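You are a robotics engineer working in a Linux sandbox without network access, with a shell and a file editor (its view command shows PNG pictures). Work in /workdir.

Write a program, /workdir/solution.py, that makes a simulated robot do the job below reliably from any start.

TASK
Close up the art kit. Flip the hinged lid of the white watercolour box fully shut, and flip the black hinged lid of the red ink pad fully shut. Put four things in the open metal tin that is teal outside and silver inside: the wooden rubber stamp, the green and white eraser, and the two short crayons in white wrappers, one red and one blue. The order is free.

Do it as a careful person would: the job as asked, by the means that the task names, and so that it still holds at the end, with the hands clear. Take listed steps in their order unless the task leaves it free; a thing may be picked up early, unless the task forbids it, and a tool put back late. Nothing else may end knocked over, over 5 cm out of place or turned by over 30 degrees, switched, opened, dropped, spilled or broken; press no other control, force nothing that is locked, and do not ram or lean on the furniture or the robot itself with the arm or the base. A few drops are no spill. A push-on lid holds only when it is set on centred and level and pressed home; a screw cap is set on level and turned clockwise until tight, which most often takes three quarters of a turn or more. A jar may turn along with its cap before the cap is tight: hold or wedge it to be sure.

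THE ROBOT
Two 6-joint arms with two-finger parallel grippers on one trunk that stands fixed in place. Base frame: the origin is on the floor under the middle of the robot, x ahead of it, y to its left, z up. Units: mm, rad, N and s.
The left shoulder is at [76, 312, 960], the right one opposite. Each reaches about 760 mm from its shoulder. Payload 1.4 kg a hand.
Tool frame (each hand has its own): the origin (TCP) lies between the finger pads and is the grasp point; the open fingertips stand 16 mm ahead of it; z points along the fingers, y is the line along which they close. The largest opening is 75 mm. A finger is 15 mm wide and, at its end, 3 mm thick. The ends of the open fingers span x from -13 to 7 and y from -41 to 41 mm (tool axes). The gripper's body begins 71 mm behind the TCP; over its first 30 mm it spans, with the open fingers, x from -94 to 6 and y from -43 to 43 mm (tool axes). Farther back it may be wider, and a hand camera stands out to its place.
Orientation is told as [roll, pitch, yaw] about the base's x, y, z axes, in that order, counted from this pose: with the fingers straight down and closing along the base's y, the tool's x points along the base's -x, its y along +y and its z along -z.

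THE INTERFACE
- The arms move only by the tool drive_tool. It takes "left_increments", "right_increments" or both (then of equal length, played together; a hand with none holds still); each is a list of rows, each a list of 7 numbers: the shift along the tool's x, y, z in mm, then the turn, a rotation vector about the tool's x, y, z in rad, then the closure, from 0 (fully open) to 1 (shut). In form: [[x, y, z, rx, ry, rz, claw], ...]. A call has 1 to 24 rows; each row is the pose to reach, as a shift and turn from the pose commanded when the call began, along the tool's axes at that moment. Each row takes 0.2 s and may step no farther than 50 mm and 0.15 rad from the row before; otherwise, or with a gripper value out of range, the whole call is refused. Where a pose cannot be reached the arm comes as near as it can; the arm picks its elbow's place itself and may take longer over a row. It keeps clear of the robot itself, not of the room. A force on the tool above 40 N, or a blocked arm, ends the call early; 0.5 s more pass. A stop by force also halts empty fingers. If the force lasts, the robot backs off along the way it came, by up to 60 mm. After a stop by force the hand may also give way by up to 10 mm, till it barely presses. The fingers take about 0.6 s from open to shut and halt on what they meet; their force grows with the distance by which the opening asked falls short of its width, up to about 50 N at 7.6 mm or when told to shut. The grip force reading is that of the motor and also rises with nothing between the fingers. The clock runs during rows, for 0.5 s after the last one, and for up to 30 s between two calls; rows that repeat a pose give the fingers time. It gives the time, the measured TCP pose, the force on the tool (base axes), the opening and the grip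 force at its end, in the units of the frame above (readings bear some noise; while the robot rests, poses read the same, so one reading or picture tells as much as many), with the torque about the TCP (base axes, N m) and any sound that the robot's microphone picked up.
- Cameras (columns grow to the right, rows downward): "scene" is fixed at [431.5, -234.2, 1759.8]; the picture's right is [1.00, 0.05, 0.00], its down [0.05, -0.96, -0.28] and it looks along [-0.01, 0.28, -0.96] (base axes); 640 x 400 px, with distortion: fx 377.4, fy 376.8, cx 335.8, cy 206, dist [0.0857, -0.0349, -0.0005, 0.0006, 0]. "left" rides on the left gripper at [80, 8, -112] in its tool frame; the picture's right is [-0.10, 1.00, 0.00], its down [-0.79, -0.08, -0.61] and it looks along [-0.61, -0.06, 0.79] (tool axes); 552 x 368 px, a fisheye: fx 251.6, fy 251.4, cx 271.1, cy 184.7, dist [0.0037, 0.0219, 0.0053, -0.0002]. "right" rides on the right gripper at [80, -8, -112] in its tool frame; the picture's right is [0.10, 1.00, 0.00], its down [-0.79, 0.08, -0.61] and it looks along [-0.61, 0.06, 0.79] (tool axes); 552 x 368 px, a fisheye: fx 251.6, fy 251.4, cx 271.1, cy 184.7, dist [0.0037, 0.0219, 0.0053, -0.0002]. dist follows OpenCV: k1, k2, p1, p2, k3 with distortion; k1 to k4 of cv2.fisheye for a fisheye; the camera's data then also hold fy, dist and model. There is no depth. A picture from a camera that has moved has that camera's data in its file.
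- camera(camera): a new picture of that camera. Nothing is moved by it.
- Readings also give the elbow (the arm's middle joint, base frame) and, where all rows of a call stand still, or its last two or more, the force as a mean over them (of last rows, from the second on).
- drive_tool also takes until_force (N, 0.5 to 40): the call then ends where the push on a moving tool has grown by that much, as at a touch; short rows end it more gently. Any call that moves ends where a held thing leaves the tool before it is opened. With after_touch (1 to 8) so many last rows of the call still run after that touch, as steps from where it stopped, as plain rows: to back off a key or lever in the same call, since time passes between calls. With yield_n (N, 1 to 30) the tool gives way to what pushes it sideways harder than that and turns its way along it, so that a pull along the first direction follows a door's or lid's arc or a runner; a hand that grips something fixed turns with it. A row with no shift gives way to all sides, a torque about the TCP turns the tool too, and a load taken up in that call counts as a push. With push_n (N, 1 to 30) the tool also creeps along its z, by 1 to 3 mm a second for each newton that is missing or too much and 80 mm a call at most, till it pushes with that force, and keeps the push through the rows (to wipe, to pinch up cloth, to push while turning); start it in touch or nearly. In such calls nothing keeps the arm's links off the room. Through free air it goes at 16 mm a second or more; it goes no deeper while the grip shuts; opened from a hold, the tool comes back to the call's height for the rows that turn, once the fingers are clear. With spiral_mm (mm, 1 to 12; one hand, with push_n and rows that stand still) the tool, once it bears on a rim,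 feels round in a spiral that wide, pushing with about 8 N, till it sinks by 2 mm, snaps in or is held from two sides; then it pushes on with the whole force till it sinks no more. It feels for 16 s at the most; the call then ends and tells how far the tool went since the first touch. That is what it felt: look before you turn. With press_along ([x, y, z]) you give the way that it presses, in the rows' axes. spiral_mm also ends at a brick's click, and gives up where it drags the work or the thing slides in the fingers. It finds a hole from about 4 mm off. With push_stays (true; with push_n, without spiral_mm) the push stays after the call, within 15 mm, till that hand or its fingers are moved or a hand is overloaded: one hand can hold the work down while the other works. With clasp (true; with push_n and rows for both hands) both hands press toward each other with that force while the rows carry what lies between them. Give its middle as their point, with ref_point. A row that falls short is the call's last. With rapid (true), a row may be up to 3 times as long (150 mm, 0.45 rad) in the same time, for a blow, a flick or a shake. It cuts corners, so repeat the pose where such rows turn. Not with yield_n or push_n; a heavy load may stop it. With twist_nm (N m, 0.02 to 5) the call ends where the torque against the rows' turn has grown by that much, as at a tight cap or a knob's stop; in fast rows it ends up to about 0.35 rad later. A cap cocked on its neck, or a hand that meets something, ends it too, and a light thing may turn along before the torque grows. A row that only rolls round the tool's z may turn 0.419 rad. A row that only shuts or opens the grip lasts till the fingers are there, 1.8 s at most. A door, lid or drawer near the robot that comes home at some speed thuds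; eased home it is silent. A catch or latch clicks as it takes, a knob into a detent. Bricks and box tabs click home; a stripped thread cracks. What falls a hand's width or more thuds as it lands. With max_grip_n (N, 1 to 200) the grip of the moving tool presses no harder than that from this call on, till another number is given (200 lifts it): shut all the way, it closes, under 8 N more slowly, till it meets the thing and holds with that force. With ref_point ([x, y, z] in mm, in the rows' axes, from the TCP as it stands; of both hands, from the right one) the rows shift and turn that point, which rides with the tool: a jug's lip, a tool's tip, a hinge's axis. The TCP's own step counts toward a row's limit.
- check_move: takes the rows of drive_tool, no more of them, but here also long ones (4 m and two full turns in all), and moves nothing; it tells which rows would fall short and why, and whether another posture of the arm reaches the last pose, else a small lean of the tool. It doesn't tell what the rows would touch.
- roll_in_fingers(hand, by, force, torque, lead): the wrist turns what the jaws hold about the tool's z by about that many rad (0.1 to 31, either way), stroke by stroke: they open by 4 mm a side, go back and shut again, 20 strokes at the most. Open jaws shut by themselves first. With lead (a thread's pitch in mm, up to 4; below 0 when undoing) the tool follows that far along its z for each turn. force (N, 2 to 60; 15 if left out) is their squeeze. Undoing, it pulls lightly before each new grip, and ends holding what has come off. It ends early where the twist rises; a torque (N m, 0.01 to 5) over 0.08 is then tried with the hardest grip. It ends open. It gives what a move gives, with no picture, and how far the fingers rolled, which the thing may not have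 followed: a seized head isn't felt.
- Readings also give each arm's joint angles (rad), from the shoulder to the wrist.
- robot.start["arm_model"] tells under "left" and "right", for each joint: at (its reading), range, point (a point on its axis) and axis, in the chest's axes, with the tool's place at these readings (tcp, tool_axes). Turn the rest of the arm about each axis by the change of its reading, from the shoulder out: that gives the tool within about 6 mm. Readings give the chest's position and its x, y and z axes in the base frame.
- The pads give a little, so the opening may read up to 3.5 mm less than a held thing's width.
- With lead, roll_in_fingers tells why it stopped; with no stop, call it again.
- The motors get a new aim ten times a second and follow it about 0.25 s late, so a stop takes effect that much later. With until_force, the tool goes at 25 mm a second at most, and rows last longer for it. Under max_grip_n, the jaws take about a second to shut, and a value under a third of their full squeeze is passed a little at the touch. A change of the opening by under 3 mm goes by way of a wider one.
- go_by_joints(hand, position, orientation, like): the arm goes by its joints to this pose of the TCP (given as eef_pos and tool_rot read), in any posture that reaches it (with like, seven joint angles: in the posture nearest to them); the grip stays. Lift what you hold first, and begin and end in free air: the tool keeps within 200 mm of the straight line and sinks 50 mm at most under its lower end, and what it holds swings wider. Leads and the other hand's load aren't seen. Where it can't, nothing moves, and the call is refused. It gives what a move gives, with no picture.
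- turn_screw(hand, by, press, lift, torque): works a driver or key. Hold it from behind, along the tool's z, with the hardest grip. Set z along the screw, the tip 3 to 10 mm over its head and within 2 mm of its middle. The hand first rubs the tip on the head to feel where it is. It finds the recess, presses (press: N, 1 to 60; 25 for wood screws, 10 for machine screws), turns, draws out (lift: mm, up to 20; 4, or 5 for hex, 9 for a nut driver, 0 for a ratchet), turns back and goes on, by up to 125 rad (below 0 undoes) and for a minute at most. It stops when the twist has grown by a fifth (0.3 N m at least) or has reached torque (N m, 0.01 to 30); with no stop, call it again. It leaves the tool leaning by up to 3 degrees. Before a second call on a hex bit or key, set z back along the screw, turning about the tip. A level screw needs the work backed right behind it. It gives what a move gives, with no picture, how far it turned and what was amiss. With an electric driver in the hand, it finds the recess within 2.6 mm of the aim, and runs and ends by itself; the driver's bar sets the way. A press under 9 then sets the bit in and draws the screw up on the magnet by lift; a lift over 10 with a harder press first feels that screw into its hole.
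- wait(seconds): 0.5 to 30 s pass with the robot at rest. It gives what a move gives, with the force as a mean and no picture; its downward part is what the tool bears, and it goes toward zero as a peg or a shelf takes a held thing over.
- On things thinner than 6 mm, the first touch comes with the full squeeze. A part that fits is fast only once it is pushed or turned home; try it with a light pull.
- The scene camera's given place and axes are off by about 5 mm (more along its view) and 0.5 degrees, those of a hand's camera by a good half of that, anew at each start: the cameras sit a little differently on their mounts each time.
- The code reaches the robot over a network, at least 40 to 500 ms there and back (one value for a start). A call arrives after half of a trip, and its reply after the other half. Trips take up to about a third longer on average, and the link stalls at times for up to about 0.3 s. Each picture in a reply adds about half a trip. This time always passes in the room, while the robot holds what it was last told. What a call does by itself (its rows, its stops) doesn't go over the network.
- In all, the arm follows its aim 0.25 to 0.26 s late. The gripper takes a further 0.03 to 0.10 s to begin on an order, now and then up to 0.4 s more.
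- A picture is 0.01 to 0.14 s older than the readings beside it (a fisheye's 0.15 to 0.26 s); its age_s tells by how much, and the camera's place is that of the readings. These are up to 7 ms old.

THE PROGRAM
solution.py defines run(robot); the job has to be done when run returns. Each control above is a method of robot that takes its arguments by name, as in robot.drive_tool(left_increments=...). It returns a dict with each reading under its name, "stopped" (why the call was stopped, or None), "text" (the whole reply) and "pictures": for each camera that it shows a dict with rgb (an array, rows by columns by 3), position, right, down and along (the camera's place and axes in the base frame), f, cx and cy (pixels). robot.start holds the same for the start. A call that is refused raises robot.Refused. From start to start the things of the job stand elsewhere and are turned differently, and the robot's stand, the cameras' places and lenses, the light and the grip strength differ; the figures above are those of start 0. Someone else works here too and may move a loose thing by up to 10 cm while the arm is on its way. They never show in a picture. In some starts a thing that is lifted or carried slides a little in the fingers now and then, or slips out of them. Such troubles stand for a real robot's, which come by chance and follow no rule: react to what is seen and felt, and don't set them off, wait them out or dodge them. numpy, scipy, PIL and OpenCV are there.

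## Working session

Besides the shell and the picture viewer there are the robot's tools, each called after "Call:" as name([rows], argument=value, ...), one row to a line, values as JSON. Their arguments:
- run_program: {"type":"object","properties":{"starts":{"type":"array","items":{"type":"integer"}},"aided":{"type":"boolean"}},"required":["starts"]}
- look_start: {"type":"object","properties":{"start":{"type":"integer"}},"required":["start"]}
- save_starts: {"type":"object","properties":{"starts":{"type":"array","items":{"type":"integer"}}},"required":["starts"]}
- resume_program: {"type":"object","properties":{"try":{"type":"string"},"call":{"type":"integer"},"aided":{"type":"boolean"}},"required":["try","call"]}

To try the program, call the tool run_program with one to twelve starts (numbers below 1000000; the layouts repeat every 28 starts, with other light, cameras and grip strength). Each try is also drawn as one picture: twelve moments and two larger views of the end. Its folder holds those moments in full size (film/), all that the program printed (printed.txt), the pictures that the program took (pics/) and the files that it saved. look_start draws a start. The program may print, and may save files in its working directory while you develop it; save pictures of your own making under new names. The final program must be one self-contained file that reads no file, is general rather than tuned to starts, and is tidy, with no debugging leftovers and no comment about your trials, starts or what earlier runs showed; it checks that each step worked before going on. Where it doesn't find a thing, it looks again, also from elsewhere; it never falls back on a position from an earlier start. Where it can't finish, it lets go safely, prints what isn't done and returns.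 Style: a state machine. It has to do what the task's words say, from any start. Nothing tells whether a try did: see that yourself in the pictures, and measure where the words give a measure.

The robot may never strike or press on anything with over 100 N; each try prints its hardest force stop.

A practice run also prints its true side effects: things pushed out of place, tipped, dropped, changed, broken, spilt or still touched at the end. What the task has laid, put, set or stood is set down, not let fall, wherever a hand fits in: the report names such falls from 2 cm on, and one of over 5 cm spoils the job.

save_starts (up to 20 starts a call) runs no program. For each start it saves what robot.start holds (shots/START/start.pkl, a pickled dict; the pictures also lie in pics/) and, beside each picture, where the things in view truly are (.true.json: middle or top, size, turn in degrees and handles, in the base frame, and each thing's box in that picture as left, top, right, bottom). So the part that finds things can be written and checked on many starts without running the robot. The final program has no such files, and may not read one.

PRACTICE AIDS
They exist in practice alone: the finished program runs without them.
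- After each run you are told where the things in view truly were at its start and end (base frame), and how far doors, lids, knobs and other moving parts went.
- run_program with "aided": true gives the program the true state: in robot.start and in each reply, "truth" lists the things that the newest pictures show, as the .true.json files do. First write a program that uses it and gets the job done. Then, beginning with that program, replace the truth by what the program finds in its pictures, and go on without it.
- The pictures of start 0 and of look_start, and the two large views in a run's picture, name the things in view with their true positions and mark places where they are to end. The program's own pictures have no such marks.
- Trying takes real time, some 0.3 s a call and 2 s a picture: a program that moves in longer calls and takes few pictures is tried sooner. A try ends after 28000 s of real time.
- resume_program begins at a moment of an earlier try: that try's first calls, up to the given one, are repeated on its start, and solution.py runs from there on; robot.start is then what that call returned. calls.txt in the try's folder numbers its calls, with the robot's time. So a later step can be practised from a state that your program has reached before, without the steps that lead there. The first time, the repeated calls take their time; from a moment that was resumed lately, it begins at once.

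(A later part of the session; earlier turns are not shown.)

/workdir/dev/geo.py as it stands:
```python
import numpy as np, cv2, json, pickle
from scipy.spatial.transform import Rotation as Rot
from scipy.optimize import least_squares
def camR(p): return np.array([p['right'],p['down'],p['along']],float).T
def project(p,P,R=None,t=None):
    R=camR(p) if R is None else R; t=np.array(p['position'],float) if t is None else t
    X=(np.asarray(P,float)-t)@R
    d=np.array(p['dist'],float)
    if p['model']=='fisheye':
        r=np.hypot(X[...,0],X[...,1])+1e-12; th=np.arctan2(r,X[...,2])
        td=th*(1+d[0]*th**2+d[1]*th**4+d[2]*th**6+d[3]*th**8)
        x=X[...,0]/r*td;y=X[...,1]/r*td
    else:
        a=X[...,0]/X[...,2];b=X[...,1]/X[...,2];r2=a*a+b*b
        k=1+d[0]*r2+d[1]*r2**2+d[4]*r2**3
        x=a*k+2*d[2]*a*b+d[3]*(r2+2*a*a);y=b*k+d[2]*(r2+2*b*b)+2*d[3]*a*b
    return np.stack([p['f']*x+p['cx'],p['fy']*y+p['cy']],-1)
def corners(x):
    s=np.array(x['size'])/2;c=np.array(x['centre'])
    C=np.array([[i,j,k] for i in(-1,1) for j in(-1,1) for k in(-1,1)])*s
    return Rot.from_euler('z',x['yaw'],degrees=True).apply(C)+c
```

```bash
cd /workdir; cat > dev/kin.py <<'E'
import numpy as np
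from scipy.spatial.transform import Rotation as Rot
R0=np.diag([-1.,1,-1])
def ori(pitch=0,yaw=0,roll=0): return Rot.from_euler('xyz',[roll,pitch,yaw],degrees=True).as_matrix()@R0
def pose(r,h): return np.array(r[h+'_eef_pos']), Rot.from_euler('xyz',r[h+'_tool_rot']).as_matrix()@R0
class Kin:
    def __init__(s,start,h):
        m=start['arm_model'][h];C=np.array(start['chest axes']).T;c=np.array(start['chest position'])
        k=[i for i,r in enumerate(m['range']) if r[1]>r[0]];s.k=k
        s.at=np.array(m['at'])[k];s.lim=np.array(m['range'])[k]
        s.pt=np.array(m['point'])[k]@C.T+c;s.ax=np.array(m['axis'])[k]@C.T;s.ax/=np.linalg.norm(s.ax,axis=1)[:,None]
        s.tcp=C@m['tcp']+c;s.R=C@np.array(m['tool_axes']).T
    def fk(s,q):
        R=np.eye(3);t=np.zeros(3);P=[];A=[]
        Rs=Rot.from_rotvec(s.ax*(q-s.at)[:,None]).as_matrix()
        for p,a,Rj in zip(s.pt,s.ax,Rs):
            P.append(R@p+t);A.append(R@a);t=t+R@(p-Rj@p);R=R@Rj
        return R@s.tcp+t,R@s.R,np.array(P),np.array(A)
    def ik(s,p,R,q=None,margin=.05):
        q=s.at.copy() if q is None else q.copy()
        for _ in range(40):
            t,Rt,P,A=s.fk(q)
            e=np.r_[p-t,200*Rot.from_matrix(R@Rt.T).as_rotvec()]
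            if np.linalg.norm(e)<.5: break
            J=np.r_[np.cross(A,t-P).T,200*A.T]
            dq=np.linalg.solve(J.T@J+100*np.eye(6),J.T@e)
            q=np.clip(q+dq/max(1,np.abs(dq).max()/.4),s.lim[:,0]+margin,s.lim[:,1]-margin)
        return q,np.linalg.norm(e)
E
cat > dev/t5.py <<'E'
import sys; sys.path.insert(0,'dev')
from kin import *; import pickle
np.set_printoptions(precision=2,suppress=True,linewidth=200)
L=pickle.load(open('runs/003_start0/log.pkl','rb'));st=L[0][1]
for h in('left','right'):
    K=Kin(st,h)
    for tag,r in L[::5]:
        if 'left_eef_pos' in r:
            q=np.array(r[h+'_joint angles'])[K.k];t,R,P,_=K.fk(q);p,Rr=pose(r,h)
            print(h,t-p,np.degrees(Rot.from_matrix(R@Rr.T).as_rotvec()))
K=Kin(st,'right')
for z in (766,820,900):
  for pitch in (0,-10,-20,-30,-40):
    for yaw in (0,90):
        best=0
        for x in range(300,800,5):
            R=Rot.from_euler('y',pitch,degrees=True).as_matrix()@ori(0,yaw)
            q,e=K.ik(np.array([x,-300,z]),R,np.array([0,1,.8,1.,1.57,0]))
            if e<1: best=x;bq=q
        print(z,pitch,yaw,best,bq)
for p,R in [([330,-130,1050],ori(-50,70)),([300,-130,1080],ori(-45,80)),([150,-560,1000],ori(0,-70)),([150,-520,1000],ori(0,-70))]: print(K.ik(np.array(p),R))
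K=Kin(st,'left')
for p,R in [([380,80,950],ori(0,0)),([380,80,950],ori(0,-90)),([380,80,950],ori(0,45))]: print(K.ik(np.array(p),R))
E
python3 dev/t5.py
```

```text
left [-0.63  0.18 -0.18] [0.02 0.07 0.1 ]
left [ 0.11  0.08 -0.25] [ 0.09 -0.02 -0.01]
left [-0.27 -0.2  -0.18] [ 0.02  0.07 -0.01]
left [-0.43 -0.02 -0.18] [ 0.02  0.07 -0.01]
left [ 0.31 -0.1   0.11] [ 0.02 -0.09 -0.18]
left [0.13 0.02 0.09] [-0.01  0.02 -0.01]
right [-0.19  0.12  0.34] [ 0.02 -0.03  0.1 ]
right [-0.1  -0.18 -0.19] [ 0.07  0.05 -0.01]
right [-0.19 -0.04 -0.37] [-0.02  0.01 -0.01]
right [0.09 0.05 0.33] [ 0.04 -0.05 -0.06]
right [ 0.18 -0.22  0.46] [ 0.   -0.1  -0.13]
right [-0.24 -0.12 -0.22] [ 0.02  0.01 -0.07]
766 0 0 550 [ 0.    1.44  0.33  1.37  1.57 -0.  ]
766 0 90 590 [ 0.08  1.4   0.41  1.34  1.57 -1.49]
766 -10 0 590 [ 0.    1.38  0.43  1.15  1.57 -0.  ]
766 -10 90 635 [ 0.08  1.48  0.26  1.23  1.58 -1.49]
766 -20 0 635 [ 0.    1.44  0.33  1.03  1.57 -0.  ]
766 -20 90 675 [ 0.08  1.45  0.36  0.98  1.6  -1.5 ]
766 -30 0 675 [ 0.    1.41  0.43  0.78  1.57 -0.  ]
766 -30 90 715 [ 0.08  1.54  0.25  0.83  1.61 -1.5 ]
766 -40 0 715 [ 0.    1.45  0.42  0.57  1.57 -0.  ]
766 -40 90 750 [ 0.08  1.59  0.24  0.61  1.62 -1.51]
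820 0 0 540 [ 0.    1.27  0.44  1.42  1.57 -0.  ]
820 0 90 580 [ 0.08  1.25  0.49  1.4   1.57 -1.49]
820 -10 0 585 [ 0.    1.37  0.24  1.36  1.57 -0.  ]
820 -10 90 625 [ 0.08  1.31  0.38  1.27  1.58 -1.49]
820 -20 0 625 [ 0.    1.28  0.44  1.08  1.57 -0.  ]
820 -20 90 670 [ 0.08  1.39  0.27  1.13  1.6  -1.5 ]
820 -30 0 670 [ 0.    1.34  0.35  0.92  1.57 -0.  ]
820 -30 90 710 [ 0.08  1.4   0.33  0.89  1.61 -1.5 ]
820 -40 0 710 [ 0.    1.34  0.42  0.68  1.57 -0.  ]
820 -40 90 745 [ 0.08  1.4   0.42  0.63  1.62 -1.51]
900 0 0 505 [ 0.    0.98  0.7   1.46  1.57 -0.  ]
900 0 90 550 [ 0.09  1.01  0.65  1.49  1.57 -1.48]
900 -10 0 560 [ 0.    1.15  0.36  1.46  1.57 -0.  ]
900 -10 90 600 [ 0.09  1.1   0.48  1.39  1.59 -1.49]
900 -20 0 605 [ 0.    1.2   0.27  1.32  1.57 -0.  ]
900 -20 90 650 [ 0.08  1.24  0.24  1.31  1.6  -1.49]
900 -30 0 650 [ 0.    1.22  0.28  1.12  1.57 -0.  ]
900 -30 90 690 [ 0.08  1.19  0.42  1.01  1.61 -1.5 ]
900 -40 0 695 [ 0.    1.27  0.24  0.93  1.57 -0.  ]
900 -40 90 735 [ 0.08  1.33  0.24  0.87  1.62 -1.51]
(array([ 0.31, -0.25,  1.92,  0.83,  0.92, -0.69]), np.float64(0.08645634854692918))
(array([ 0.36, -0.2 ,  1.71,  1.17,  0.92, -0.87]), np.float64(0.32696482270128674))
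(array([-1.23,  0.18,  1.55,  1.41,  1.57, -0.01]), np.float64(0.017492495400731303))
(array([-1.19,  0.04,  1.71,  1.4 ,  1.57,  0.03]), np.float64(0.004168327276310715))
(array([0.54, 0.62, 1.13, 1.39, 1.57, 0.54]), np.float64(0.012958171037707137))
(array([ 0.69,  0.57,  1.21,  1.36,  1.57, -0.88]), np.float64(0.04848221779063944))
(array([0.49, 0.5 , 1.32, 1.32, 1.57, 1.28]), np.float64(0.008717906178673199))
```

```bash
cd /workdir; cat > dev/exphead.py <<'E'
import pickle
class X:
    def __init__(s,robot): s.robot=robot;s.r=robot.start;s.log=[('start',robot.start)];s.claw={'left':0,'right':0}
    def move(s,h,p,R,claw=None,step=45,tag='',**k):
        if claw is not None: s.claw[h]=claw
        p0,Rr=pose(s.r,h)
        d=Rr.T@(np.array(p)-p0); w=Rot.from_matrix(Rr.T@R).as_rotvec()
        n=min(24,int(max(np.linalg.norm(d)/step,np.linalg.norm(w)/.14))+1)
        rows=[list(d*(i+1)/n)+list(w*(i+1)/n)+[s.claw[h]] for i in range(n)]
        r=s.robot.drive_tool(**{h+'_increments':rows},**k); s.r=r;s.log.append(('move',r))
        p1,R1=pose(r,h)
        print(tag,h,r['t'],'at',p1,'err',np.round(p1-p,1),np.round(np.degrees(Rot.from_matrix(R1@R.T).as_rotvec()),1),'F',r[h+'_ft_force'],'open',r[h+'_opening'],r[h+'_grip_force'],r['stopped'],{k:v for k,v in r.items() if 'sound' in k or 'hear' in k})
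        return r
    def cam(s,c):
        r=s.robot.camera(camera=c);s.log.append(('cam',r));return r['pictures'][c]
    def save(s): pickle.dump(s.log,open('log.pkl','wb'))
E
cat dev/kin.py dev/exphead.py > solution.py; cat >> solution.py <<'E'
def run(robot):
    x=X(robot)
    x.move('right',[300,-170,1080],ori(-45,80))
    for yaw,claw in((0,0),(0,1),(-90,0),(-90,.6),(-90,1),(-45,0)):
        x.move('left',[340,-20,960],ori(0,yaw),claw);x.move('left',[340,-20,960],ori(0,yaw),claw);x.cam('right');x.cam('left')
    x.move('left',[250,450,1000],ori(0,0),0)
    x.move('left',[150,520,1000],ori(0,70),0)
    x.move('right',[300,-300,1000],ori(0,0),0)
    x.move('right',[150,-520,1000],ori(0,-70),0)
    x.cam('scene')
    x.move('right',[300,-400,950],ori(0,0),.6)
    for px,uf in((420,3),(420,6),(420,10),(500,6)):
        x.move('right',[px,-400,820],ori(0,0));x.move('right',[px,-400,820],ori(0,0));x.cam('right')
        x.move('right',[px,-400,785],ori(0,0));x.move('right',[px,-400,785],ori(0,0));x.cam('right')
        r=x.move('right',[px,-400,750],ori(0,0),step=5,until_force=uf,tag='touch%d'%uf);print(r['text']);x.cam('right')
        r=robot.wait(seconds=.5);print(r['right_eef_pos'],r['right_mean force'])
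    x.move('right',[420,-400,820],ori(0,0));x.move('right',[420,-400,785],ori(0,0));x.move('right',[420,-400,785],ori(0,0))
    for k in range(16):
        r=robot.drive_tool(right_increments=[[0,0,2,0,0,0,.6]]);print(r['right_eef_pos'],r['right_tool_rot'],r['right_ft_force'],r['stopped']);x.r=r
    x.move('right',[420,-400,820],ori(0,0))
    x.save()
E
```

```text
(no output)
```

Call:
run_program(starts=[0])

```text
start 0: the program ran to its end; ended at 87 s after 87 calls; force stops 0; side effects: none; picture: runs/004_start0/film.png
truly, at the start (base frame, mm): paint box lid middle [579.0, 320.0, 792.0], turned to 95.0 degrees (shut 0.0, open 180.0); ink pad lid middle [580.0, -208.0, 793.0], turned to 100.1 degrees (shut 0.0, open 180.0); rubber stamp middle [401.0, 211.0, 784.0], turned -70.0 degrees; tin top [471.0, 34.0, 754.0], turned 85.0 degrees; eraser middle [587.0, -163.0, 756.0], turned 82.0 degrees; crayon middle [464.0, 340.0, 754.0], turned -74.0 degrees; crayon middle [417.0, -234.0, 754.0], turned 51.0 degrees; pencil tin middle [471.0, 34.0, 778.0], turned 85.0 degrees; box of watercolours middle [536.0, 320.0, 756.0], turned -90.0 degrees; ink pad middle [580.0, -256.0, 756.0], turned 0.0 degrees
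truly, at the end (base frame, mm): paint box lid middle [579.0, 320.0, 792.0], turned to 95.0 degrees (shut 0.0, open 180.0); ink pad lid middle [580.0, -208.0, 793.0], turned to 100.1 degrees (shut 0.0, open 180.0); rubber stamp middle [401.0, 211.0, 784.0], turned -70.0 degrees; tin top [471.0, 34.0, 754.0], turned 85.0 degrees; eraser middle [587.0, -163.0, 756.0], turned 82.0 degrees; crayon middle [464.0, 340.0, 754.0], turned -74.0 degrees; crayon middle [417.0, -234.0, 754.0], turned 51.0 degrees; ink pad middle [580.0, -256.0, 756.0], turned 0.0 degrees; tangerine pencil middle [676.0, -246.0, 754.0], turned -88.0 degrees; blending stump middle [689.0, -560.0, 755.0], turned -82.0 degrees; magenta pencil middle [702.0, -238.0, 754.0], turned -91.0 degrees; rose pink pencil middle [728.0, -230.0, 754.0], turned -87.0 degrees; pencil tin middle [471.0, 34.0, 778.0], turned 85.0 degrees
truly, parts that move: paint box lid turns from 0 (shut) to 180 (open) degrees: 95 at the start, 95 to 95 on the way, 95 at the end; ink pad lid turns from 0 (shut) to 180 (open) degrees: 100.1 at the start, 100.1 to 100.1 on the way, 100.1 at the end; swatch book cover turns from 0 (shut) to 185 (open) degrees: -0 at the start, -0 to -0 on the way, -0 at the end
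ot {}
t: 66.9
left_eef_pos: [154.8, 519.7, 1001.2]
left_tool_rot: [-0.003, 0.004, 1.213]
left_ft_force: [1.5, 0.0, -0.7]
left_ft_torque: [0.01, 0.0, 0.02]
left_opening: 74.8
left_grip_force: 0.0
left_joint angles: [-1.173, 0.047, 0.0, 1.695, 1.403, 1.567, 0.04]
left_elbow: [73.1, 330.1, 1223.9]
right_eef_pos: [496.4, -399.8, 775.9]
right_tool_rot: [0.002, 0.012, -0.005]
right_ft_force: [-1.3, 0.4, -1.3]
right_ft_torque: [0.03, -0.04, 0.02]
right_opening: 29.6
right_grip_force: 0.2
right_joint angles: [-0.206, 1.07, 0.0, 1.026, 1.058, 1.571, -0.201]
right_elbow: [306.0, -351.2, 1087.0]
right joints allow a turn about the tool's z of: [2.269, -1.92]
chest position: [-0.1, 0.1, 960.0]
chest axes: [[1.0, 0.0, 0.0], [0.0, 1.0, 0.0], [0.0, 0.0, 1.0]]
stopped in row 3 (right hand): the force on the tool changed by as much as was asked; the commanded pose now lies on the row's line, as far along as the tool got
[496.5, -399.9, 776.0] [-1.32, 0.57, -0.27]
 right 69.5 at [ 421.2 -399.4  821. ] err [1.2 0.6 1. ] [-0.1  0.1  0.1] F [5.7, -1.1, -0.3] open 29.6 0.1 None {}
 right 70.4 at [ 423.1 -402.3  795.1] err [ 3.1 -2.3 10.1] [-0.4 -1.3 -0. ] F [0.7, 0.2, 1.8] open 29.6 0.0 None {}
 right 71.3 at [ 416.7 -400.2  781.9] err [-3.3 -0.2 -3.1] [ 0.2  0.5 -0. ] F [1.3, -0.1, 1.0] open 29.6 0.1 None {}
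[416.0, -399.8, 778.8] [0.006, 0.014, 0.002] [-5.2, 0.9, 2.5] None
[416.5, -399.5, 776.5] [0.005, 0.012, 0.002] [-1.7, 0.5, 2.2] None
[417.3, -399.8, 774.8] [0.005, 0.01, 0.002] [-2.1, 1.1, 0.8] None
[418.2, -399.9, 772.5] [0.004, 0.007, 0.002] [0.1, 0.8, 2.0] None
[418.9, -400.2, 770.9] [0.004, 0.005, 0.001] [-0.5, -0.2, 1.9] None
[418.9, -400.0, 768.0] [0.004, 0.005, 0.001] [1.2, 0.0, 1.1] None
[419.1, -399.5, 766.6] [0.004, 0.005, 0.003] [-0.4, 0.8, 0.9] None
[418.1, -399.6, 765.3] [0.004, 0.005, 0.001] [0.2, -0.6, 2.4] None
[418.1, -400.0, 765.1] [0.004, 0.005, 0.001] [-1.1, 0.2, 3.6] None
[418.2, -399.9, 764.9] [0.004, 0.003, 0.001] [-1.9, 1.3, 4.9] None
[418.3, -399.7, 764.8] [0.004, 0.003, 0.001] [-1.9, 0.6, 5.9] None
[418.4, -400.4, 764.8] [0.004, 0.003, 0.001] [-0.9, -0.4, 5.5] None
[418.5, -400.0, 764.6] [0.004, 0.003, 0.001] [-1.9, 0.5, 6.9] None
[418.7, -399.7, 764.5] [0.004, 0.003, 0.001] [0.1, -0.5, 8.5] None
[418.6, -399.9, 764.2] [0.004, 0.003, 0.001] [-0.9, 0.1, 10.1] None
[418.5, -400.5, 763.9] [0.004, 0.003, 0.001] [-2.1, 0.3, 11.1] None
 right 86.8 at [ 412.3 -397.5  792.7] err [ -7.7   2.5 -27.3] [0.6 1.9 0.2] F [-1.2, 0.6, -1.7] open 29.6 0.2 None {}
```

```bash
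cd /workdir; grep -v -E "^(left_|right_|chest|t:|right joints)" runs/004_start0/printed.txt | head -60; ls runs/004_start0/pics/*.png; cat > dev/t6.py <<'E'
import sys; sys.path.insert(0,'dev')
from geo import *; from kin import *
L=pickle.load(open('runs/004_start0/log.pkl','rb'))
ims=[]
for tag,r in L[1:]:
    if 'left_eef_pos' in r: rd=r
    if 'right' in r['pictures'] and len(ims)<6:
        p=r['pictures']['right'];pt,Rt=pose(rd,'left')
        u=project(p,pt)
        im=(255*(p['rgb']/255.)**.6).astype(np.uint8)[::-1,::-1,::-1]
        c=(np.array([551,367])-u).astype(int)
        im=cv2.copyMakeBorder(im,100,100,100,100,0)
        ims.append(cv2.resize(im[c[1]-50:c[1]+150,c[0]:c[0]+200],None,fx=3,fy=3,interpolation=cv2.INTER_CUBIC))
cv2.imwrite('dev/m1.png',np.vstack([np.hstack(ims[:3]),np.hstack(ims[3:])]))
E
python3 dev/t6.py
```

```text
 right 3.0 at [ 300.1 -170.3 1079.2] err [ 0.1 -0.3 -0.8] [-0.3 -0.4  0.1] F [-1.0, 1.5, -2.0] open 75.0 0.1 None {}
 left 6.2 at [340.3 -18.3 960.5] err [0.3 1.7 0.5] [-0.8 -0.1 -0.1] F [-8.4, 7.6, -3.8] open 75.0 0.1 None {}
 left 7.0 at [340.3 -18.6 960.6] err [0.3 1.4 0.6] [-0.9 -0.1 -0.1] F [-5.0, 5.2, -1.8] open 75.0 0.0 None {}
 left 9.1 at [340.9 -19.  959.9] err [ 0.9  1.  -0.1] [-0.3 -0.7  0.2] F [0.0, 0.5, 1.0] open 0.0 33.1 None {}
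 left 10.0 at [340.9 -19.  959.9] err [ 0.9  1.  -0.1] [-0.3 -0.7  0.2] F [0.2, 1.2, 1.4] open 0.0 32.7 None {}
 left 11.8 at [338.7 -18.6 957.3] err [-1.3  1.4 -2.7] [-0.7 -0.5 83.1] F [-5.0, 5.0, -1.1] open 75.0 0.0 None {}
 left 12.8 at [340.1 -17.8 955.9] err [ 0.1  2.2 -4.1] [-1.1 -0.6 72. ] F [1.0, -0.4, -0.3] open 75.0 0.1 None {}
 left 15.1 at [338.6 -17.3 955.6] err [-1.4  2.7 -4.4] [-1.4 -0.7 59.9] F [-0.5, 0.5, 0.2] open 30.3 0.1 None {}
 left 16.4 at [336.9 -15.2 954.3] err [-3.1  4.8 -5.7] [-1.1 -0.5 41.2] F [-1.2, 1.7, 0.1] open 30.3 0.0 None {}
 left 18.2 at [336.3 -15.9 953.4] err [-3.7  4.1 -6.6] [-0.8 -0.3 27.7] F [-1.8, 3.1, -1.2] open 0.0 36.3 None {}
 left 19.6 at [337.  -17.8 951.6] err [-3.   2.2 -8.4] [-0.2 -0.1 10.2] F [4.3, -4.3, 2.3] open 0.0 36.8 None {}
 left 21.2 at [334.2 -17.9 953.3] err [-5.8  2.1 -6.7] [ -0.4  -0.3 -28.7] F [-3.1, 3.5, -2.0] open 74.8 0.0 None {}
 left 22.3 at [333.9 -17.6 953.5] err [-6.1  2.4 -6.5] [ -0.7  -0.5 -22. ] F [-0.4, 0.3, -0.5] open 74.8 0.0 None {}
 left 25.8 at [240.9 448.4 998.1] err [-9.1 -1.6 -1.9] [ 0.1 -0.1  0.7] F [-3.1, -3.7, -3.3] open 74.8 0.2 None {}
 left 28.3 at [ 154.9  519.2 1000.8] err [ 4.9 -0.8  0.8] [-0.3 -0.1 -0.5] F [0.3, -1.7, -1.7] open 74.8 0.0 None {}
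 right 31.4 at [ 298.4 -298.   999.6] err [-1.6  2.  -0.4] [0.4 0.5 0.4] F [-0.7, 0.7, -0.7] open 75.0 0.0 None {}
 right 33.9 at [ 148.7 -520.3 1001.4] err [-1.3 -0.3  1.4] [-0.1  0.2  0.1] F [-1.1, 4.7, -2.0] open 75.0 0.0 None {}
 right 36.7 at [ 295.3 -398.1  951.2] err [-4.7  1.9  1.2] [-0.1  0.1 -1.1] F [-5.5, 0.2, -2.1] open 29.6 0.0 None {}
 right 38.4 at [ 425.1 -403.1  822.5] err [ 5.1 -3.1  2.5] [-0.1 -0.7  0.3] F [-6.6, 0.8, 0.4] open 29.6 0.0 None {}
 right 39.3 at [ 424.7 -400.1  820.9] err [ 4.7 -0.1  0.9] [-0.1 -0.5  0.3] F [2.1, -1.1, 2.5] open 29.6 0.1 None {}
 right 40.5 at [ 416.9 -398.7  786.7] err [-3.1  1.3  1.7] [ 0.1  0.2 -0.1] F [-6.6, 1.3, 0.9] open 29.6 0.0 None {}
 right 41.4 at [ 419.2 -398.7  783. ] err [-0.8  1.3 -2. ] [ 0.2  0.4 -0.1] F [-4.3, -0.2, 0.7] open 29.6 0.0 None {}
touch3 right 43.2 at [ 420.5 -399.7  773.6] err [ 0.5  0.3 23.6] [ 0.3  0.6 -0. ] F [5.9, -1.3, -1.5] open 29.6 0.0 stopped in row 4 (right hand): the force on the tool changed by as much as was asked; the commanded pose now lies on the row's line, as far along as the tool got {}
stopped in row 4 (right hand): the force on the tool changed by as much as was asked; the commanded pose now lies on the row's line, as far along as the tool got
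[419.5, -399.6, 772.7] [3.91, -0.43, -0.88]
 right 45.8 at [ 416.6 -399.7  814.1] err [-3.4  0.3 -5.9] [0.2 0.7 0.1] F [-0.4, -0.3, -1.9] open 29.6 0.0 None {}
 right 46.7 at [ 419.1 -400.1  818.7] err [-0.9 -0.1 -1.3] [-0.2  0.2  0.2] F [-0.1, 0.0, -1.9] open 29.6 0.1 None {}
 right 47.9 at [ 428.3 -402.8  798.3] err [ 8.3 -2.8 13.3] [-0.5 -2.1  0.1] F [-1.1, 0.0, 2.6] open 29.6 0.0 None {}
 right 48.8 at [ 418.1 -399.   783.1] err [-1.9  1.  -1.9] [ 0.   0.5 -0.2] F [-0.4, 0.0, 1.9] open 29.6 0.2 None {}
touch6 right 51.3 at [ 417.  -398.8  765.9] err [-3.   1.2 15.9] [ 0.2  0.8 -0.2] F [2.7, -1.5, 1.2] open 29.6 0.0 stopped in row 7 (right hand): the force on the tool changed by as much as was asked; the commanded pose now lies on the row's line, as far along as the tool got {}
stopped in row 7 (right hand): the force on the tool changed by as much as was asked; the commanded pose now lies on the row's line, as far along as the tool got
[416.2, -399.0, 765.9] [-0.04, 0.18, 1.06]
 right 53.9 at [ 417.5 -400.3  815.2] err [-2.5 -0.3 -4.8] [ 0.1  0.4 -0.2] F [6.0, -1.6, -1.4] open 29.6 0.1 None {}
 right 54.8 at [ 418.6 -398.8  818.6] err [-1.4  1.2 -1.4] [-0.   0.3  0.2] F [2.3, -1.1, -2.1] open 29.6 0.1 None {}
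 right 56.0 at [ 430.6 -402.4  798.5] err [10.6 -2.4 13.5] [-0.4 -1.8  0.1] F [-0.8, 1.0, 2.8] open 29.6 0.0 None {}
 right 56.9 at [ 417.1 -399.7  781.9] err [-2.9  0.3 -3.1] [ 0.1  0.4 -0. ] F [1.7, -0.7, 0.9] open 29.6 0.0 None {}
touch10 right 59.5 at [ 417.2 -399.   766.2] err [-2.8  1.  16.2] [0.1 0.1 0.1] F [0.1, 0.0, 1.4] open 29.6 0.1 stopped in row 7 (right hand): the force on the tool changed by as much as was asked; the commanded pose now lies on the row's line, as far along as the tool got {}
stopped in row 7 (right hand): the force on the tool changed by as much as was asked; the commanded pose now lies on the row's line, as far along as the tool got
[417.5, -399.1, 766.1] [0.6, -0.36, 0.57]
 right 62.2 at [ 503.9 -402.1  823. ] err [ 3.9 -2.1  3. ] [-0.1 -0.7  0.1] F [-1.8, -0.2, 0.5] open 29.6 0.1 None {}
 right 63.1 at [ 498.5 -399.   815.1] err [-1.5  1.  -4.9] [0.1 0.4 0.1] F [3.6, -1.8, 0.0] open 29.6 0.0 None {}
 right 64.3 at [ 504.  -400.4  793.8] err [ 4.  -0.4  8.8] [-0.1 -1.  -0.2] F [-0.1, -0.5, 2.2] open 29.6 0.1 None {}
 right 65.2 at [ 495.8 -399.   781.3] err [-4.2  1.  -3.7] [ 0.1  0.8 -0.2] F [-10.5, 2.2, 0.7] open 29.6 0.0 None {}
touch6 right 66.9 at [ 496.4 -399.8  775.9] err [-3.6  0.2 25.9] [ 0.1  0.7 -0.3] F [-1.3, 0.4, -1.3] open 29.6 0.2 stopped in row 3 (right hand): the force on the tool changed by as much as was asked; the commanded pose now lies on the row's line, as far along as the tool got {}
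stopped in row 3 (right hand): the force on the tool changed by as much as was asked; the commanded pose now lies on the row's line, as far along as the tool got
[496.5, -399.9, 776.0] [-1.32, 0.57, -0.27]
 right 69.5 at [ 421.2 -399.4  821. ] err [1.2 0.6 1. ] [-0.1  0.1  0.1] F [5.7, -1.1, -0.3] open 29.6 0.1 None {}
 right 70.4 at [ 423.1 -402.3  795.1] err [ 3.1 -2.3 10.1] [-0.4 -1.3 -0. ] F [0.7, 0.2, 1.8] open 29.6 0.0 None {}
 right 71.3 at [ 416.7 -400.2  781.9] err [-3.3 -0.2 -3.1] [ 0.2  0.5 -0. ] F [1.3, -0.1, 1.0] open 29.6 0.1 None {}
[416.0, -399.8, 778.8] [0.006, 0.014, 0.002] [-5.2, 0.9, 2.5] None
[416.5, -399.5, 776.5] [0.005, 0.012, 0.002] [-1.7, 0.5, 2.2] None
[417.3, -399.8, 774.8] [0.005, 0.01, 0.002] [-2.1, 1.1, 0.8] None
[418.2, -399.9, 772.5] [0.004, 0.007, 0.002] [0.1, 0.8, 2.0] None
[418.9, -400.2, 770.9] [0.004, 0.005, 0.001] [-0.5, -0.2, 1.9] None
[418.9, -400.0, 768.0] [0.004, 0.005, 0.001] [1.2, 0.0, 1.1] None
[419.1, -399.5, 766.6] [0.004, 0.005, 0.003] [-0.4, 0.8, 0.9] None
[418.1, -399.6, 765.3] [0.004, 0.005, 0.001] [0.2, -0.6, 2.4] None
[418.1, -400.0, 765.1] [0.004, 0.005, 0.001] [-1.1, 0.2, 3.6] None
[418.2, -399.9, 764.9] [0.004, 0.003, 0.001] [-1.9, 1.3, 4.9] None
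[418.3, -399.7, 764.8] [0.004, 0.003, 0.001] [-1.9, 0.6, 5.9] None
runs/004_start0/pics/000_left.png
runs/004_start0/pics/000_right.png
runs/004_start0/pics/000_scene.png
runs/004_start0/pics/005_right.png
runs/004_start0/pics/006_left.png
runs/004_start0/pics/009_right.png
runs/004_start0/pics/010_left.png
runs/004_start0/pics/014_right.png
runs/004_start0/pics/015_left.png
runs/004_start0/pics/018_right.png
runs/004_start0/pics/019_left.png
runs/004_start0/pics/023_right.png
runs/004_start0/pics/024_left.png
runs/004_start0/pics/028_right.png
runs/004_start0/pics/029_left.png
runs/004_start0/pics/036_scene.png
runs/004_start0/pics/041_right.png
runs/004_start0/pics/044_right.png
runs/004_start0/pics/046_right.png
runs/004_start0/pics/051_right.png
runs/004_start0/pics/054_right.png
runs/004_start0/pics/057_right.png
runs/004_start0/pics/061_right.png
runs/004_start0/pics/065_right.png
runs/004_start0/pics/067_right.png
runs/004_start0/pics/072_right.png
runs/004_start0/pics/075_right.png
runs/004_start0/pics/077_right.png
```

View /workdir/dev/m1.png

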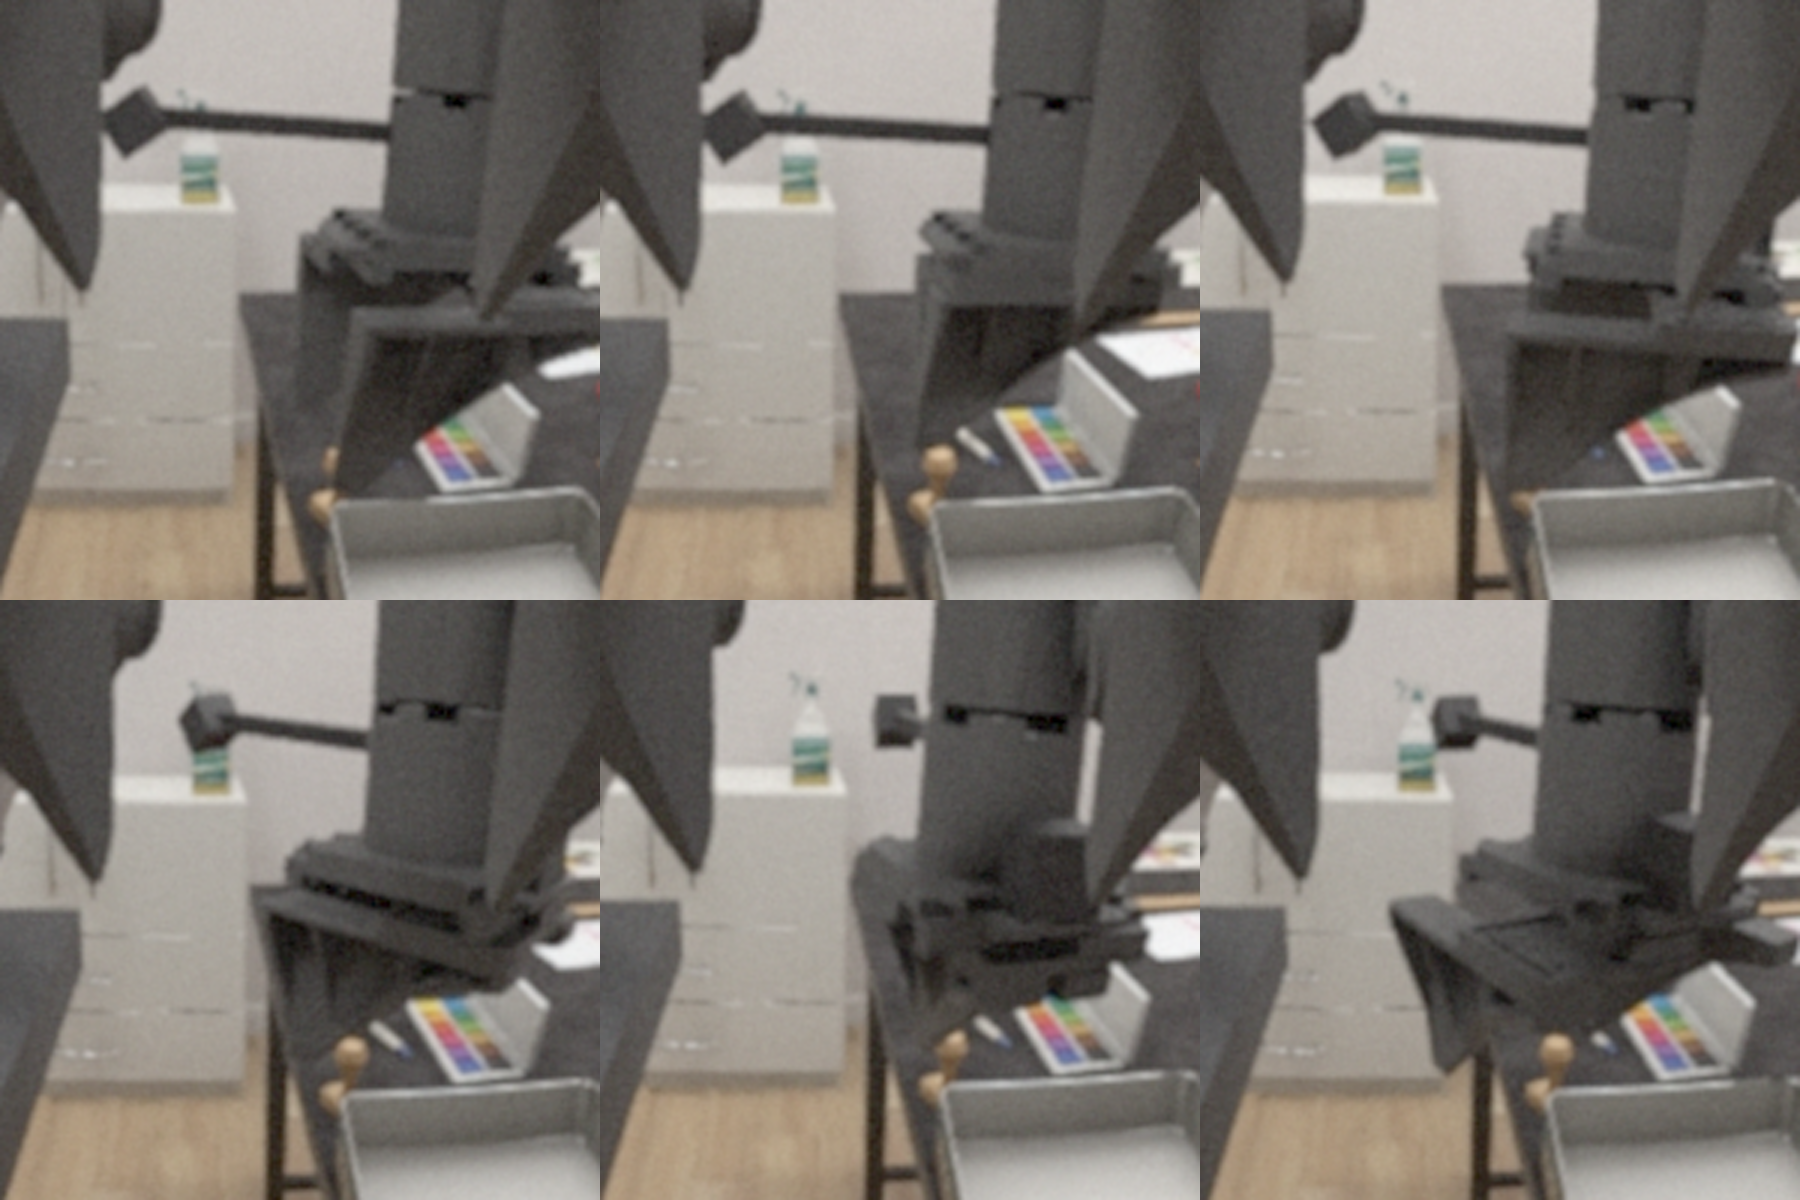

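```bash
cd /workdir; python3 -c "
import pickle
L=pickle.load(open('runs/004_start0/log.pkl','rb'))
import re
seen=set()
for tag,r in L[1:]:
    for l in r['text'].split('\n'):
        if not re.match(r'(left_|right_|chest|t:|taken)',l) and 'allow a turn' not in l and l not in seen: print(r.get('t'),l); seen.add(l)
print(set(k for t,r in L for k in r))
"
cat dev/kin.py dev/exphead.py > solution.py; cat >> solution.py <<'E'
def run(robot):
    x=X(robot)
    x.move('right',[330,-200,1020],ori(-75,80))
    for yaw,claw,y in((0,0,0),(0,1,0),(-80,0,60),(-80,.6,60),(-80,1,60),(-45,0,60)):
        x.move('left',[380,y,1080],ori(0,yaw),claw);x.move('left',[380,y,1080],ori(0,yaw),claw);x.cam('right')
    x.move('left',[330,250,1000],ori(0,0),0)
    x.move('left',[150,520,1000],ori(0,70),0)
    x.move('right',[330,-200,1020],ori(-90,0))
    for c in (0,.3,.5,.7,1):
        x.move('right',[330,-200,1020],ori(-90,0),c);x.cam('right');x.cam('scene') if c in (0,1) else 0
    x.save()
E
cat > dev/t5.py <<'E'
import sys; sys.path.insert(0,'dev')
from kin import *; import pickle
np.set_printoptions(precision=2,suppress=True,linewidth=200)
L=pickle.load(open('runs/003_start0/log.pkl','rb'));st=L[0][1]
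K=Kin(st,'right')
for p,R in [([330,-200,1020],ori(-75,80)),([330,-150,1020],ori(-75,70)),([330,-200,1020],ori(-90,0)),([450,-200,1020],ori(-90,0))]: print(K.ik(np.array(p),R))
K=Kin(st,'left')
for p,R in [([380,0,1080],ori(0,0)),([380,60,1080],ori(0,-80)),([330,20,1020],ori(0,0)),([330,60,1020],ori(0,-80)),([380,60,1080],ori(-20,-80)),([380,0,1080],ori(-20,0))]: print(K.ik(np.array(p),R))
E
python3 dev/t5.py
```

```text
10.0 left hand out of reach, approached as far as the arm can: row 1 (row 1: joint 4 at its end (1 is at the shoulder); short by 3.0 mm and 0.017 rad)
11.8 left hand out of reach, approached as far as the arm can: row 2 (row 2: joint 4 at its end (1 is at the shoulder); short by 2.0 mm and 0.14 rad)
12.8 left hand out of reach, approached as far as the arm can: row 2 (row 2: joint 4 at its end (1 is at the shoulder); short by 2.0 mm and 0.07 rad)
16.4 left hand out of reach, approached as far as the arm can: row 3 (row 3: joint 4 at its end (1 is at the shoulder); short by 3.0 mm and 0.07 rad)
18.2 left hand out of reach, approached as far as the arm can: row 3 (row 3: joint 4 at its end (1 is at the shoulder); short by 4.0 mm and 0.122 rad)
19.6 left hand out of reach, approached as far as the arm can: row 3 (row 3: joint 4 at its end (1 is at the shoulder); short by 3.0 mm and 0.052 rad)
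21.2 left hand out of reach, approached as far as the arm can: row 2 (row 2: joint 4 at its end (1 is at the shoulder); short by 4.0 mm and 0.122 rad)
43.2 stopped in row 4 (right hand): the force on the tool changed by as much as was asked; the commanded pose now lies on the row's line, as far along as the tool got
51.3 stopped in row 7 (right hand): the force on the tool changed by as much as was asked; the commanded pose now lies on the row's line, as far along as the tool got
66.9 stopped in row 3 (right hand): the force on the tool changed by as much as was asked; the commanded pose now lies on the row's line, as far along as the tool got
{'chest position', 'right_ft_force', 'left_eef_pos', 'right_opening', 'stopped in row 3 (right hand)', 'right_ft_torque', 'text', 'chest axes', 'right_elbow', 'left_ft_force', 'arm_model', 'stopped', 'left_ft_torque', 'left_joint angles', "left joints allow a turn about the tool's z of", 'stopped in row 7 (right hand)', 'right_grip_force', 'left_tool_rot', 't', 'right_tool_rot', 'taken', 'stopped in row 4 (right hand)', 'right_joint angles', 'right_eef_pos', "right joints allow a turn about the tool's z of", 'left hand out of reach, approached as far as the arm can', 'left_grip_force', 'pictures', 'left_elbow', 'left_opening'}
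(array([-0.19, -0.06,  2.04,  1.21,  0.26, -1.63]), np.float64(0.006135271032803005))
(array([ 0.04, -0.42,  2.44,  0.16,  0.47, -0.56]), np.float64(0.05409953671003713))
(array([ 0.77, -0.8 ,  2.93, -0.56,  2.34,  0.  ]), np.float64(0.3230731533816393))
(array([ 0.42, -0.18,  2.66, -0.91,  1.99,  0.  ]), np.float64(0.13409475954139038))
(array([0.69, 0.87, 0.16, 1.49, 1.57, 0.7 ]), np.float64(117.57309926146488))
(array([ 0.72,  0.8 ,  0.22,  1.49,  1.58, -0.69]), np.float64(103.98881285398282))
(array([0.73, 0.72, 0.64, 1.49, 1.57, 0.73]), np.float64(95.07805243050964))
(array([ 0.8 ,  0.54,  0.96,  1.49,  1.57, -0.6 ]), np.float64(48.79358242519275))
(array([ 0.62,  0.57,  0.63,  1.49,  1.33, -0.75]), np.float64(64.21590049098263))
(array([0.78, 0.67, 0.48, 1.49, 1.81, 0.74]), np.float64(123.74350344095986))
```

```bash
cd /workdir; cat > dev/t5.py <<'E'
import sys; sys.path.insert(0,'dev')
from kin import *; import pickle
np.set_printoptions(precision=2,suppress=True,linewidth=200)
L=pickle.load(open('runs/003_start0/log.pkl','rb'));st=L[0][1]
K=Kin(st,'right')
for p,R in [([430,-170,1000],ori(-60,80)),([430,-170,1000],ori(-70,75))]: print(K.ik(np.array(p),R))
K=Kin(st,'left')
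for a in (0,90,-90):
  for p,R in [([480,-30,1040],ori(-90,-15)@Rot.from_euler('z',a,degrees=True).as_matrix())]: print(K.ik(np.array(p),R))
E
python3 dev/t5.py
cat dev/kin.py dev/exphead.py > solution.py; cat >> solution.py <<'E'
def run(robot):
    x=X(robot)
    x.move('right',[430,-190,1000],ori(-70,75));x.move('right',[430,-190,1000],ori(-70,75))
    x.move('left',[480,250,1040],ori(-90,-15))
    for a,claw in((0,0),(0,1),(-90,0),(-90,.6),(-90,1),(90,0)):
        R=ori(-90,-15)@Rot.from_euler('z',a,degrees=True).as_matrix()
        if a==90: x.move('left',[480,-30,1040],ori(-90,-15),claw)
        x.move('left',[480,-30,1040],R,claw);x.move('left',[480,-30,1040],R,claw);x.cam('right')
    x.move('left',[480,250,1040],ori(-90,-15))
    for c in (0,.3,.5,.7,1):
        x.move('left',[480,250,1100],ori(-110,0),c);x.cam('left')
    x.move('right',[480,-250,1100],ori(-110,0),c)
    for c in (0,.3,.5,.7,1):
        x.move('right',[480,-250,1100],ori(-110,0),c);x.cam('right')
    x.save()
E
```

```text
(array([ 0.03,  0.2 ,  1.71,  0.89,  0.56, -1.18]), np.float64(0.4898562076740837))
(array([-0.02,  0.11,  1.95,  0.5 ,  0.42, -0.94]), np.float64(0.4493376651784111))
(array([ 0.84,  0.29,  2.05, -0.78,  2.14, -0.  ]), np.float64(0.0033581126790133368))
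(array([ 0.93,  0.47,  2.01, -0.9 ,  2.24, -1.57]), np.float64(0.34820155957643734))
(array([ 0.73,  0.33,  2.22, -0.98,  2.04,  1.57]), np.float64(0.0035684892441360605))
```

Call:
run_program(starts=[0], aided=true)

```text
start 0: the program ran to its end; ended at 52 s after 44 calls; force stops 0; side effects: none; picture: runs/005_start0/film.png
truly, at the start (base frame, mm): paint box lid middle [579.0, 320.0, 792.0], turned to 95.0 degrees (shut 0.0, open 180.0); ink pad lid middle [580.0, -208.0, 793.0], turned to 100.1 degrees (shut 0.0, open 180.0); rubber stamp middle [401.0, 211.0, 784.0], turned -70.0 degrees; tin top [471.0, 34.0, 754.0], turned 85.0 degrees; eraser middle [587.0, -163.0, 756.0], turned 82.0 degrees; crayon middle [464.0, 340.0, 754.0], turned -74.0 degrees; crayon middle [417.0, -234.0, 754.0], turned 51.0 degrees; pencil tin middle [471.0, 34.0, 778.0], turned 85.0 degrees; box of watercolours middle [536.0, 320.0, 756.0], turned -90.0 degrees; ink pad middle [580.0, -256.0, 756.0], turned 0.0 degrees
truly, at the end (base frame, mm): paint box lid middle [579.0, 320.0, 792.0], turned to 95.0 degrees (shut 0.0, open 180.0); ink pad lid middle [580.0, -208.0, 793.0], turned to 100.1 degrees (shut 0.0, open 180.0); rubber stamp middle [401.0, 211.0, 784.0], turned -70.0 degrees; tin top [471.0, 34.0, 754.0], turned 85.0 degrees; eraser middle [587.0, -163.0, 756.0], turned 82.0 degrees; crayon middle [464.0, 340.0, 754.0], turned -74.0 degrees; ink pad middle [580.0, -256.0, 756.0], turned 0.0 degrees; box of watercolours middle [536.0, 320.0, 756.0], turned -90.0 degrees; tangerine pencil middle [676.0, -246.0, 754.0], turned -88.0 degrees; pencil tin middle [471.0, 34.0, 778.0], turned 85.0 degrees; magenta pencil middle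 [702.0, -238.0, 754.0], turned -91.0 degrees; rose pink pencil middle [728.0, -230.0, 754.0], turned -87.0 degrees; mulberry pencil middle [666.0, 78.0, 754.0], turned -91.0 degrees; fuchsia pencil middle [687.0, 94.0, 754.0], turned -89.0 degrees; burnt umber pencil middle [752.0, 224.0, 754.0], turned -12.0 degrees; amber pencil middle [756.0, 240.0, 754.0], turned -12.0 degrees
truly, parts that move: paint box lid turns from 0 (shut) to 180 (open) degrees: 95 at the start, 95 to 95 on the way, 95 at the end; ink pad lid turns from 0 (shut) to 180 (open) degrees: 100.1 at the start, 100.1 to 100.1 on the way, 100.1 at the end
 ] err [ 1.  -0.3 -1. ] [0.2 0.1 0.2] F [-1.3, 0.4, 0.0] open 0.0 32.9 None {}
 left 16.3 at [ 478.   -32.1 1044.3] err [-2.  -2.1  4.3] [ 0.4 -0.6 -0.2] F [-0.8, -0.6, 2.1] open 75.0 0.1 None {}
 left 17.2 at [ 479.9  -30.1 1039.5] err [-0.1 -0.1 -0.5] [-0.  -0.1 -0.2] F [-1.0, -0.3, 2.4] open 75.0 0.0 None {}
 left 18.9 at [ 480.2  -29.8 1039. ] err [ 0.2  0.2 -1. ] [-0.  -0.  -0.2] F [-0.5, -0.6, 0.9] open 30.3 0.1 None {}
 left 19.8 at [ 481.   -29.  1038.8] err [ 1.   1.  -1.2] [0.  0.1 0.2] F [-1.1, 1.0, 2.1] open 30.3 0.1 None {}
 left 21.5 at [ 479.8  -30.4 1038.7] err [-0.2 -0.4 -1.3] [0.1 0.2 0. ] F [-0.5, -0.1, -0.8] open 0.0 36.5 None {}
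 left 22.4 at [ 479.7  -30.3 1039.5] err [-0.3 -0.3 -0.5] [-0. -0.  0.] F [0.3, 0.6, 1.2] open 0.0 36.7 None {}
 left 25.8 at [ 479.1  -27.3 1041. ] err [-0.9  2.7  1. ] [-0.5  0.  -0.1] F [-2.7, 3.9, -0.1] open 74.8 0.0 None {}
 left 28.9 at [ 482.7  -31.3 1043.5] err [ 2.7 -1.3  3.5] [-0.4 -0.1  0.1] F [-0.2, 0.1, 1.6] open 74.8 0.0 None {}
 left 29.8 at [ 480.1  -30.  1037.7] err [ 0.1  0.  -2.3] [0.4 0.4 0.1] F [-0.6, 1.2, 2.0] open 74.8 0.1 None {}
 left 33.3 at [ 480.   249.7 1037.1] err [ 0.  -0.3 -2.9] [ 0.5 -0.2  0.2] F [5.1, -2.0, -1.4] open 74.8 0.0 None {}
 left 34.8 at [ 478.6  253.2 1103.7] err [-1.4  3.2  3.7] [-0.6  0.1 -0.5] F [0.3, 1.2, 1.7] open 74.8 0.0 None {}
 left 36.5 at [ 480.5  248.5 1100.3] err [ 0.5 -1.5  0.3] [ 0.4 -0.5  0.1] F [0.5, 1.1, 2.7] open 52.9 0.1 None {}
 left 38.2 at [ 480.8  249.1 1096.3] err [ 0.8 -0.9 -3.7] [0.4 0.6 0.1] F [1.2, -0.3, -1.1] open 37.7 0.1 None {}
 left 39.4 at [ 479.9  250.4 1099.5] err [-0.1  0.4 -0.5] [0.2 0.3 0.1] F [1.4, -1.4, 0.4] open 22.8 0.1 None {}
 left 40.6 at [ 479.7  250.1 1100.9] err [-0.3  0.1  0.9] [ 0.  -0.1  0.2] F [1.7, -0.7, 2.0] open 0.0 38.8 None {}
 right 43.8 at [ 478.4 -250.5 1096.8] err [-1.6 -0.5 -3.2] [0.6 0.6 0.1] F [-3.0, -2.8, 0.3] open 0.0 39.0 None {}
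 right 44.9 at [ 479.6 -251.4 1098.7] err [-0.4 -1.4 -1.3] [-0.1 -0.  -0.4] F [-4.5, -0.4, 1.2] open 74.6 0.1 None {}
 right 46.6 at [ 480.  -249.8 1099.5] err [ 0.   0.2 -0.5] [-0.2 -0.1  0.1] F [-2.4, -0.2, -0.7] open 52.5 0.0 None {}
 right 48.3 at [ 480.7 -248.9 1099.5] err [ 0.7  1.1 -0.5] [-0.2  0.2  0.1] F [0.0, 0.0, -1.8] open 37.6 0.0 None {}
 right 49.5 at [ 480.8 -249.4 1099.7] err [ 0.8  0.6 -0.3] [0.  0.2 0.1] F [1.0, 0.6, -2.4] open 22.6 0.0 None {}
 right 51.2 at [ 480.8 -249.8 1100.2] err [0.8 0.2 0.2] [0.1 0.1 0. ] F [1.5, 0.4, -1.4] open 0.0 38.6 None {}
```

```bash
cd /workdir; cat > dev/t6.py <<'E'
import sys; sys.path.insert(0,'dev')
from geo import *; from kin import *
L=pickle.load(open('runs/005_start0/log.pkl','rb'))
ims=[];own=[]
for tag,r in L[1:]:
    if 'left_eef_pos' in r: rd=r
    for c,p in r['pictures'].items():
      if len(ims)<6:
        pt,Rt=pose(rd,'left')
        # plane through the tool z, facing the camera
        v=pt-p['position']; k=0 if abs(Rt[:,0]@v)<abs(Rt[:,1]@v) else 1
        a,b=np.meshgrid(np.arange(-140,60,1/3),np.arange(-100,100,1/3))
        u=project(p,pt+a[...,None]*Rt[:,2]+b[...,None]*Rt[:,k]).astype(np.float32)
        im=cv2.remap((255*(p['rgb']/255.)**.6).astype(np.uint8)[...,::-1],u[...,0],u[...,1],cv2.INTER_CUBIC)
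        for g in range(0,600,60):
            cv2.line(im,(g,0),(g,599),(0,200,200),1);cv2.line(im,(0,g),(599,g),(0,200,200),1)
        cv2.circle(im,(420,300),4,(0,0,255),-1);cv2.putText(im,'xy'[k]+' down, cam at '+str((Rt.T@-v).round()),(10,20),0,.6,(0,0,255),2)
        ims.append(im)
      else: own.append((255*(p['rgb']/255.)**.6).astype(np.uint8)[...,::-1])
cv2.imwrite('dev/m1.png',np.vstack([np.hstack(ims[:3]),np.hstack(ims[3:])]))
cv2.imwrite('dev/m2.png',np.vstack([np.hstack(own[0:5:2]),np.hstack(own[5:10:2])]))
E
python3 dev/t6.py
```

```text
(no output)
```

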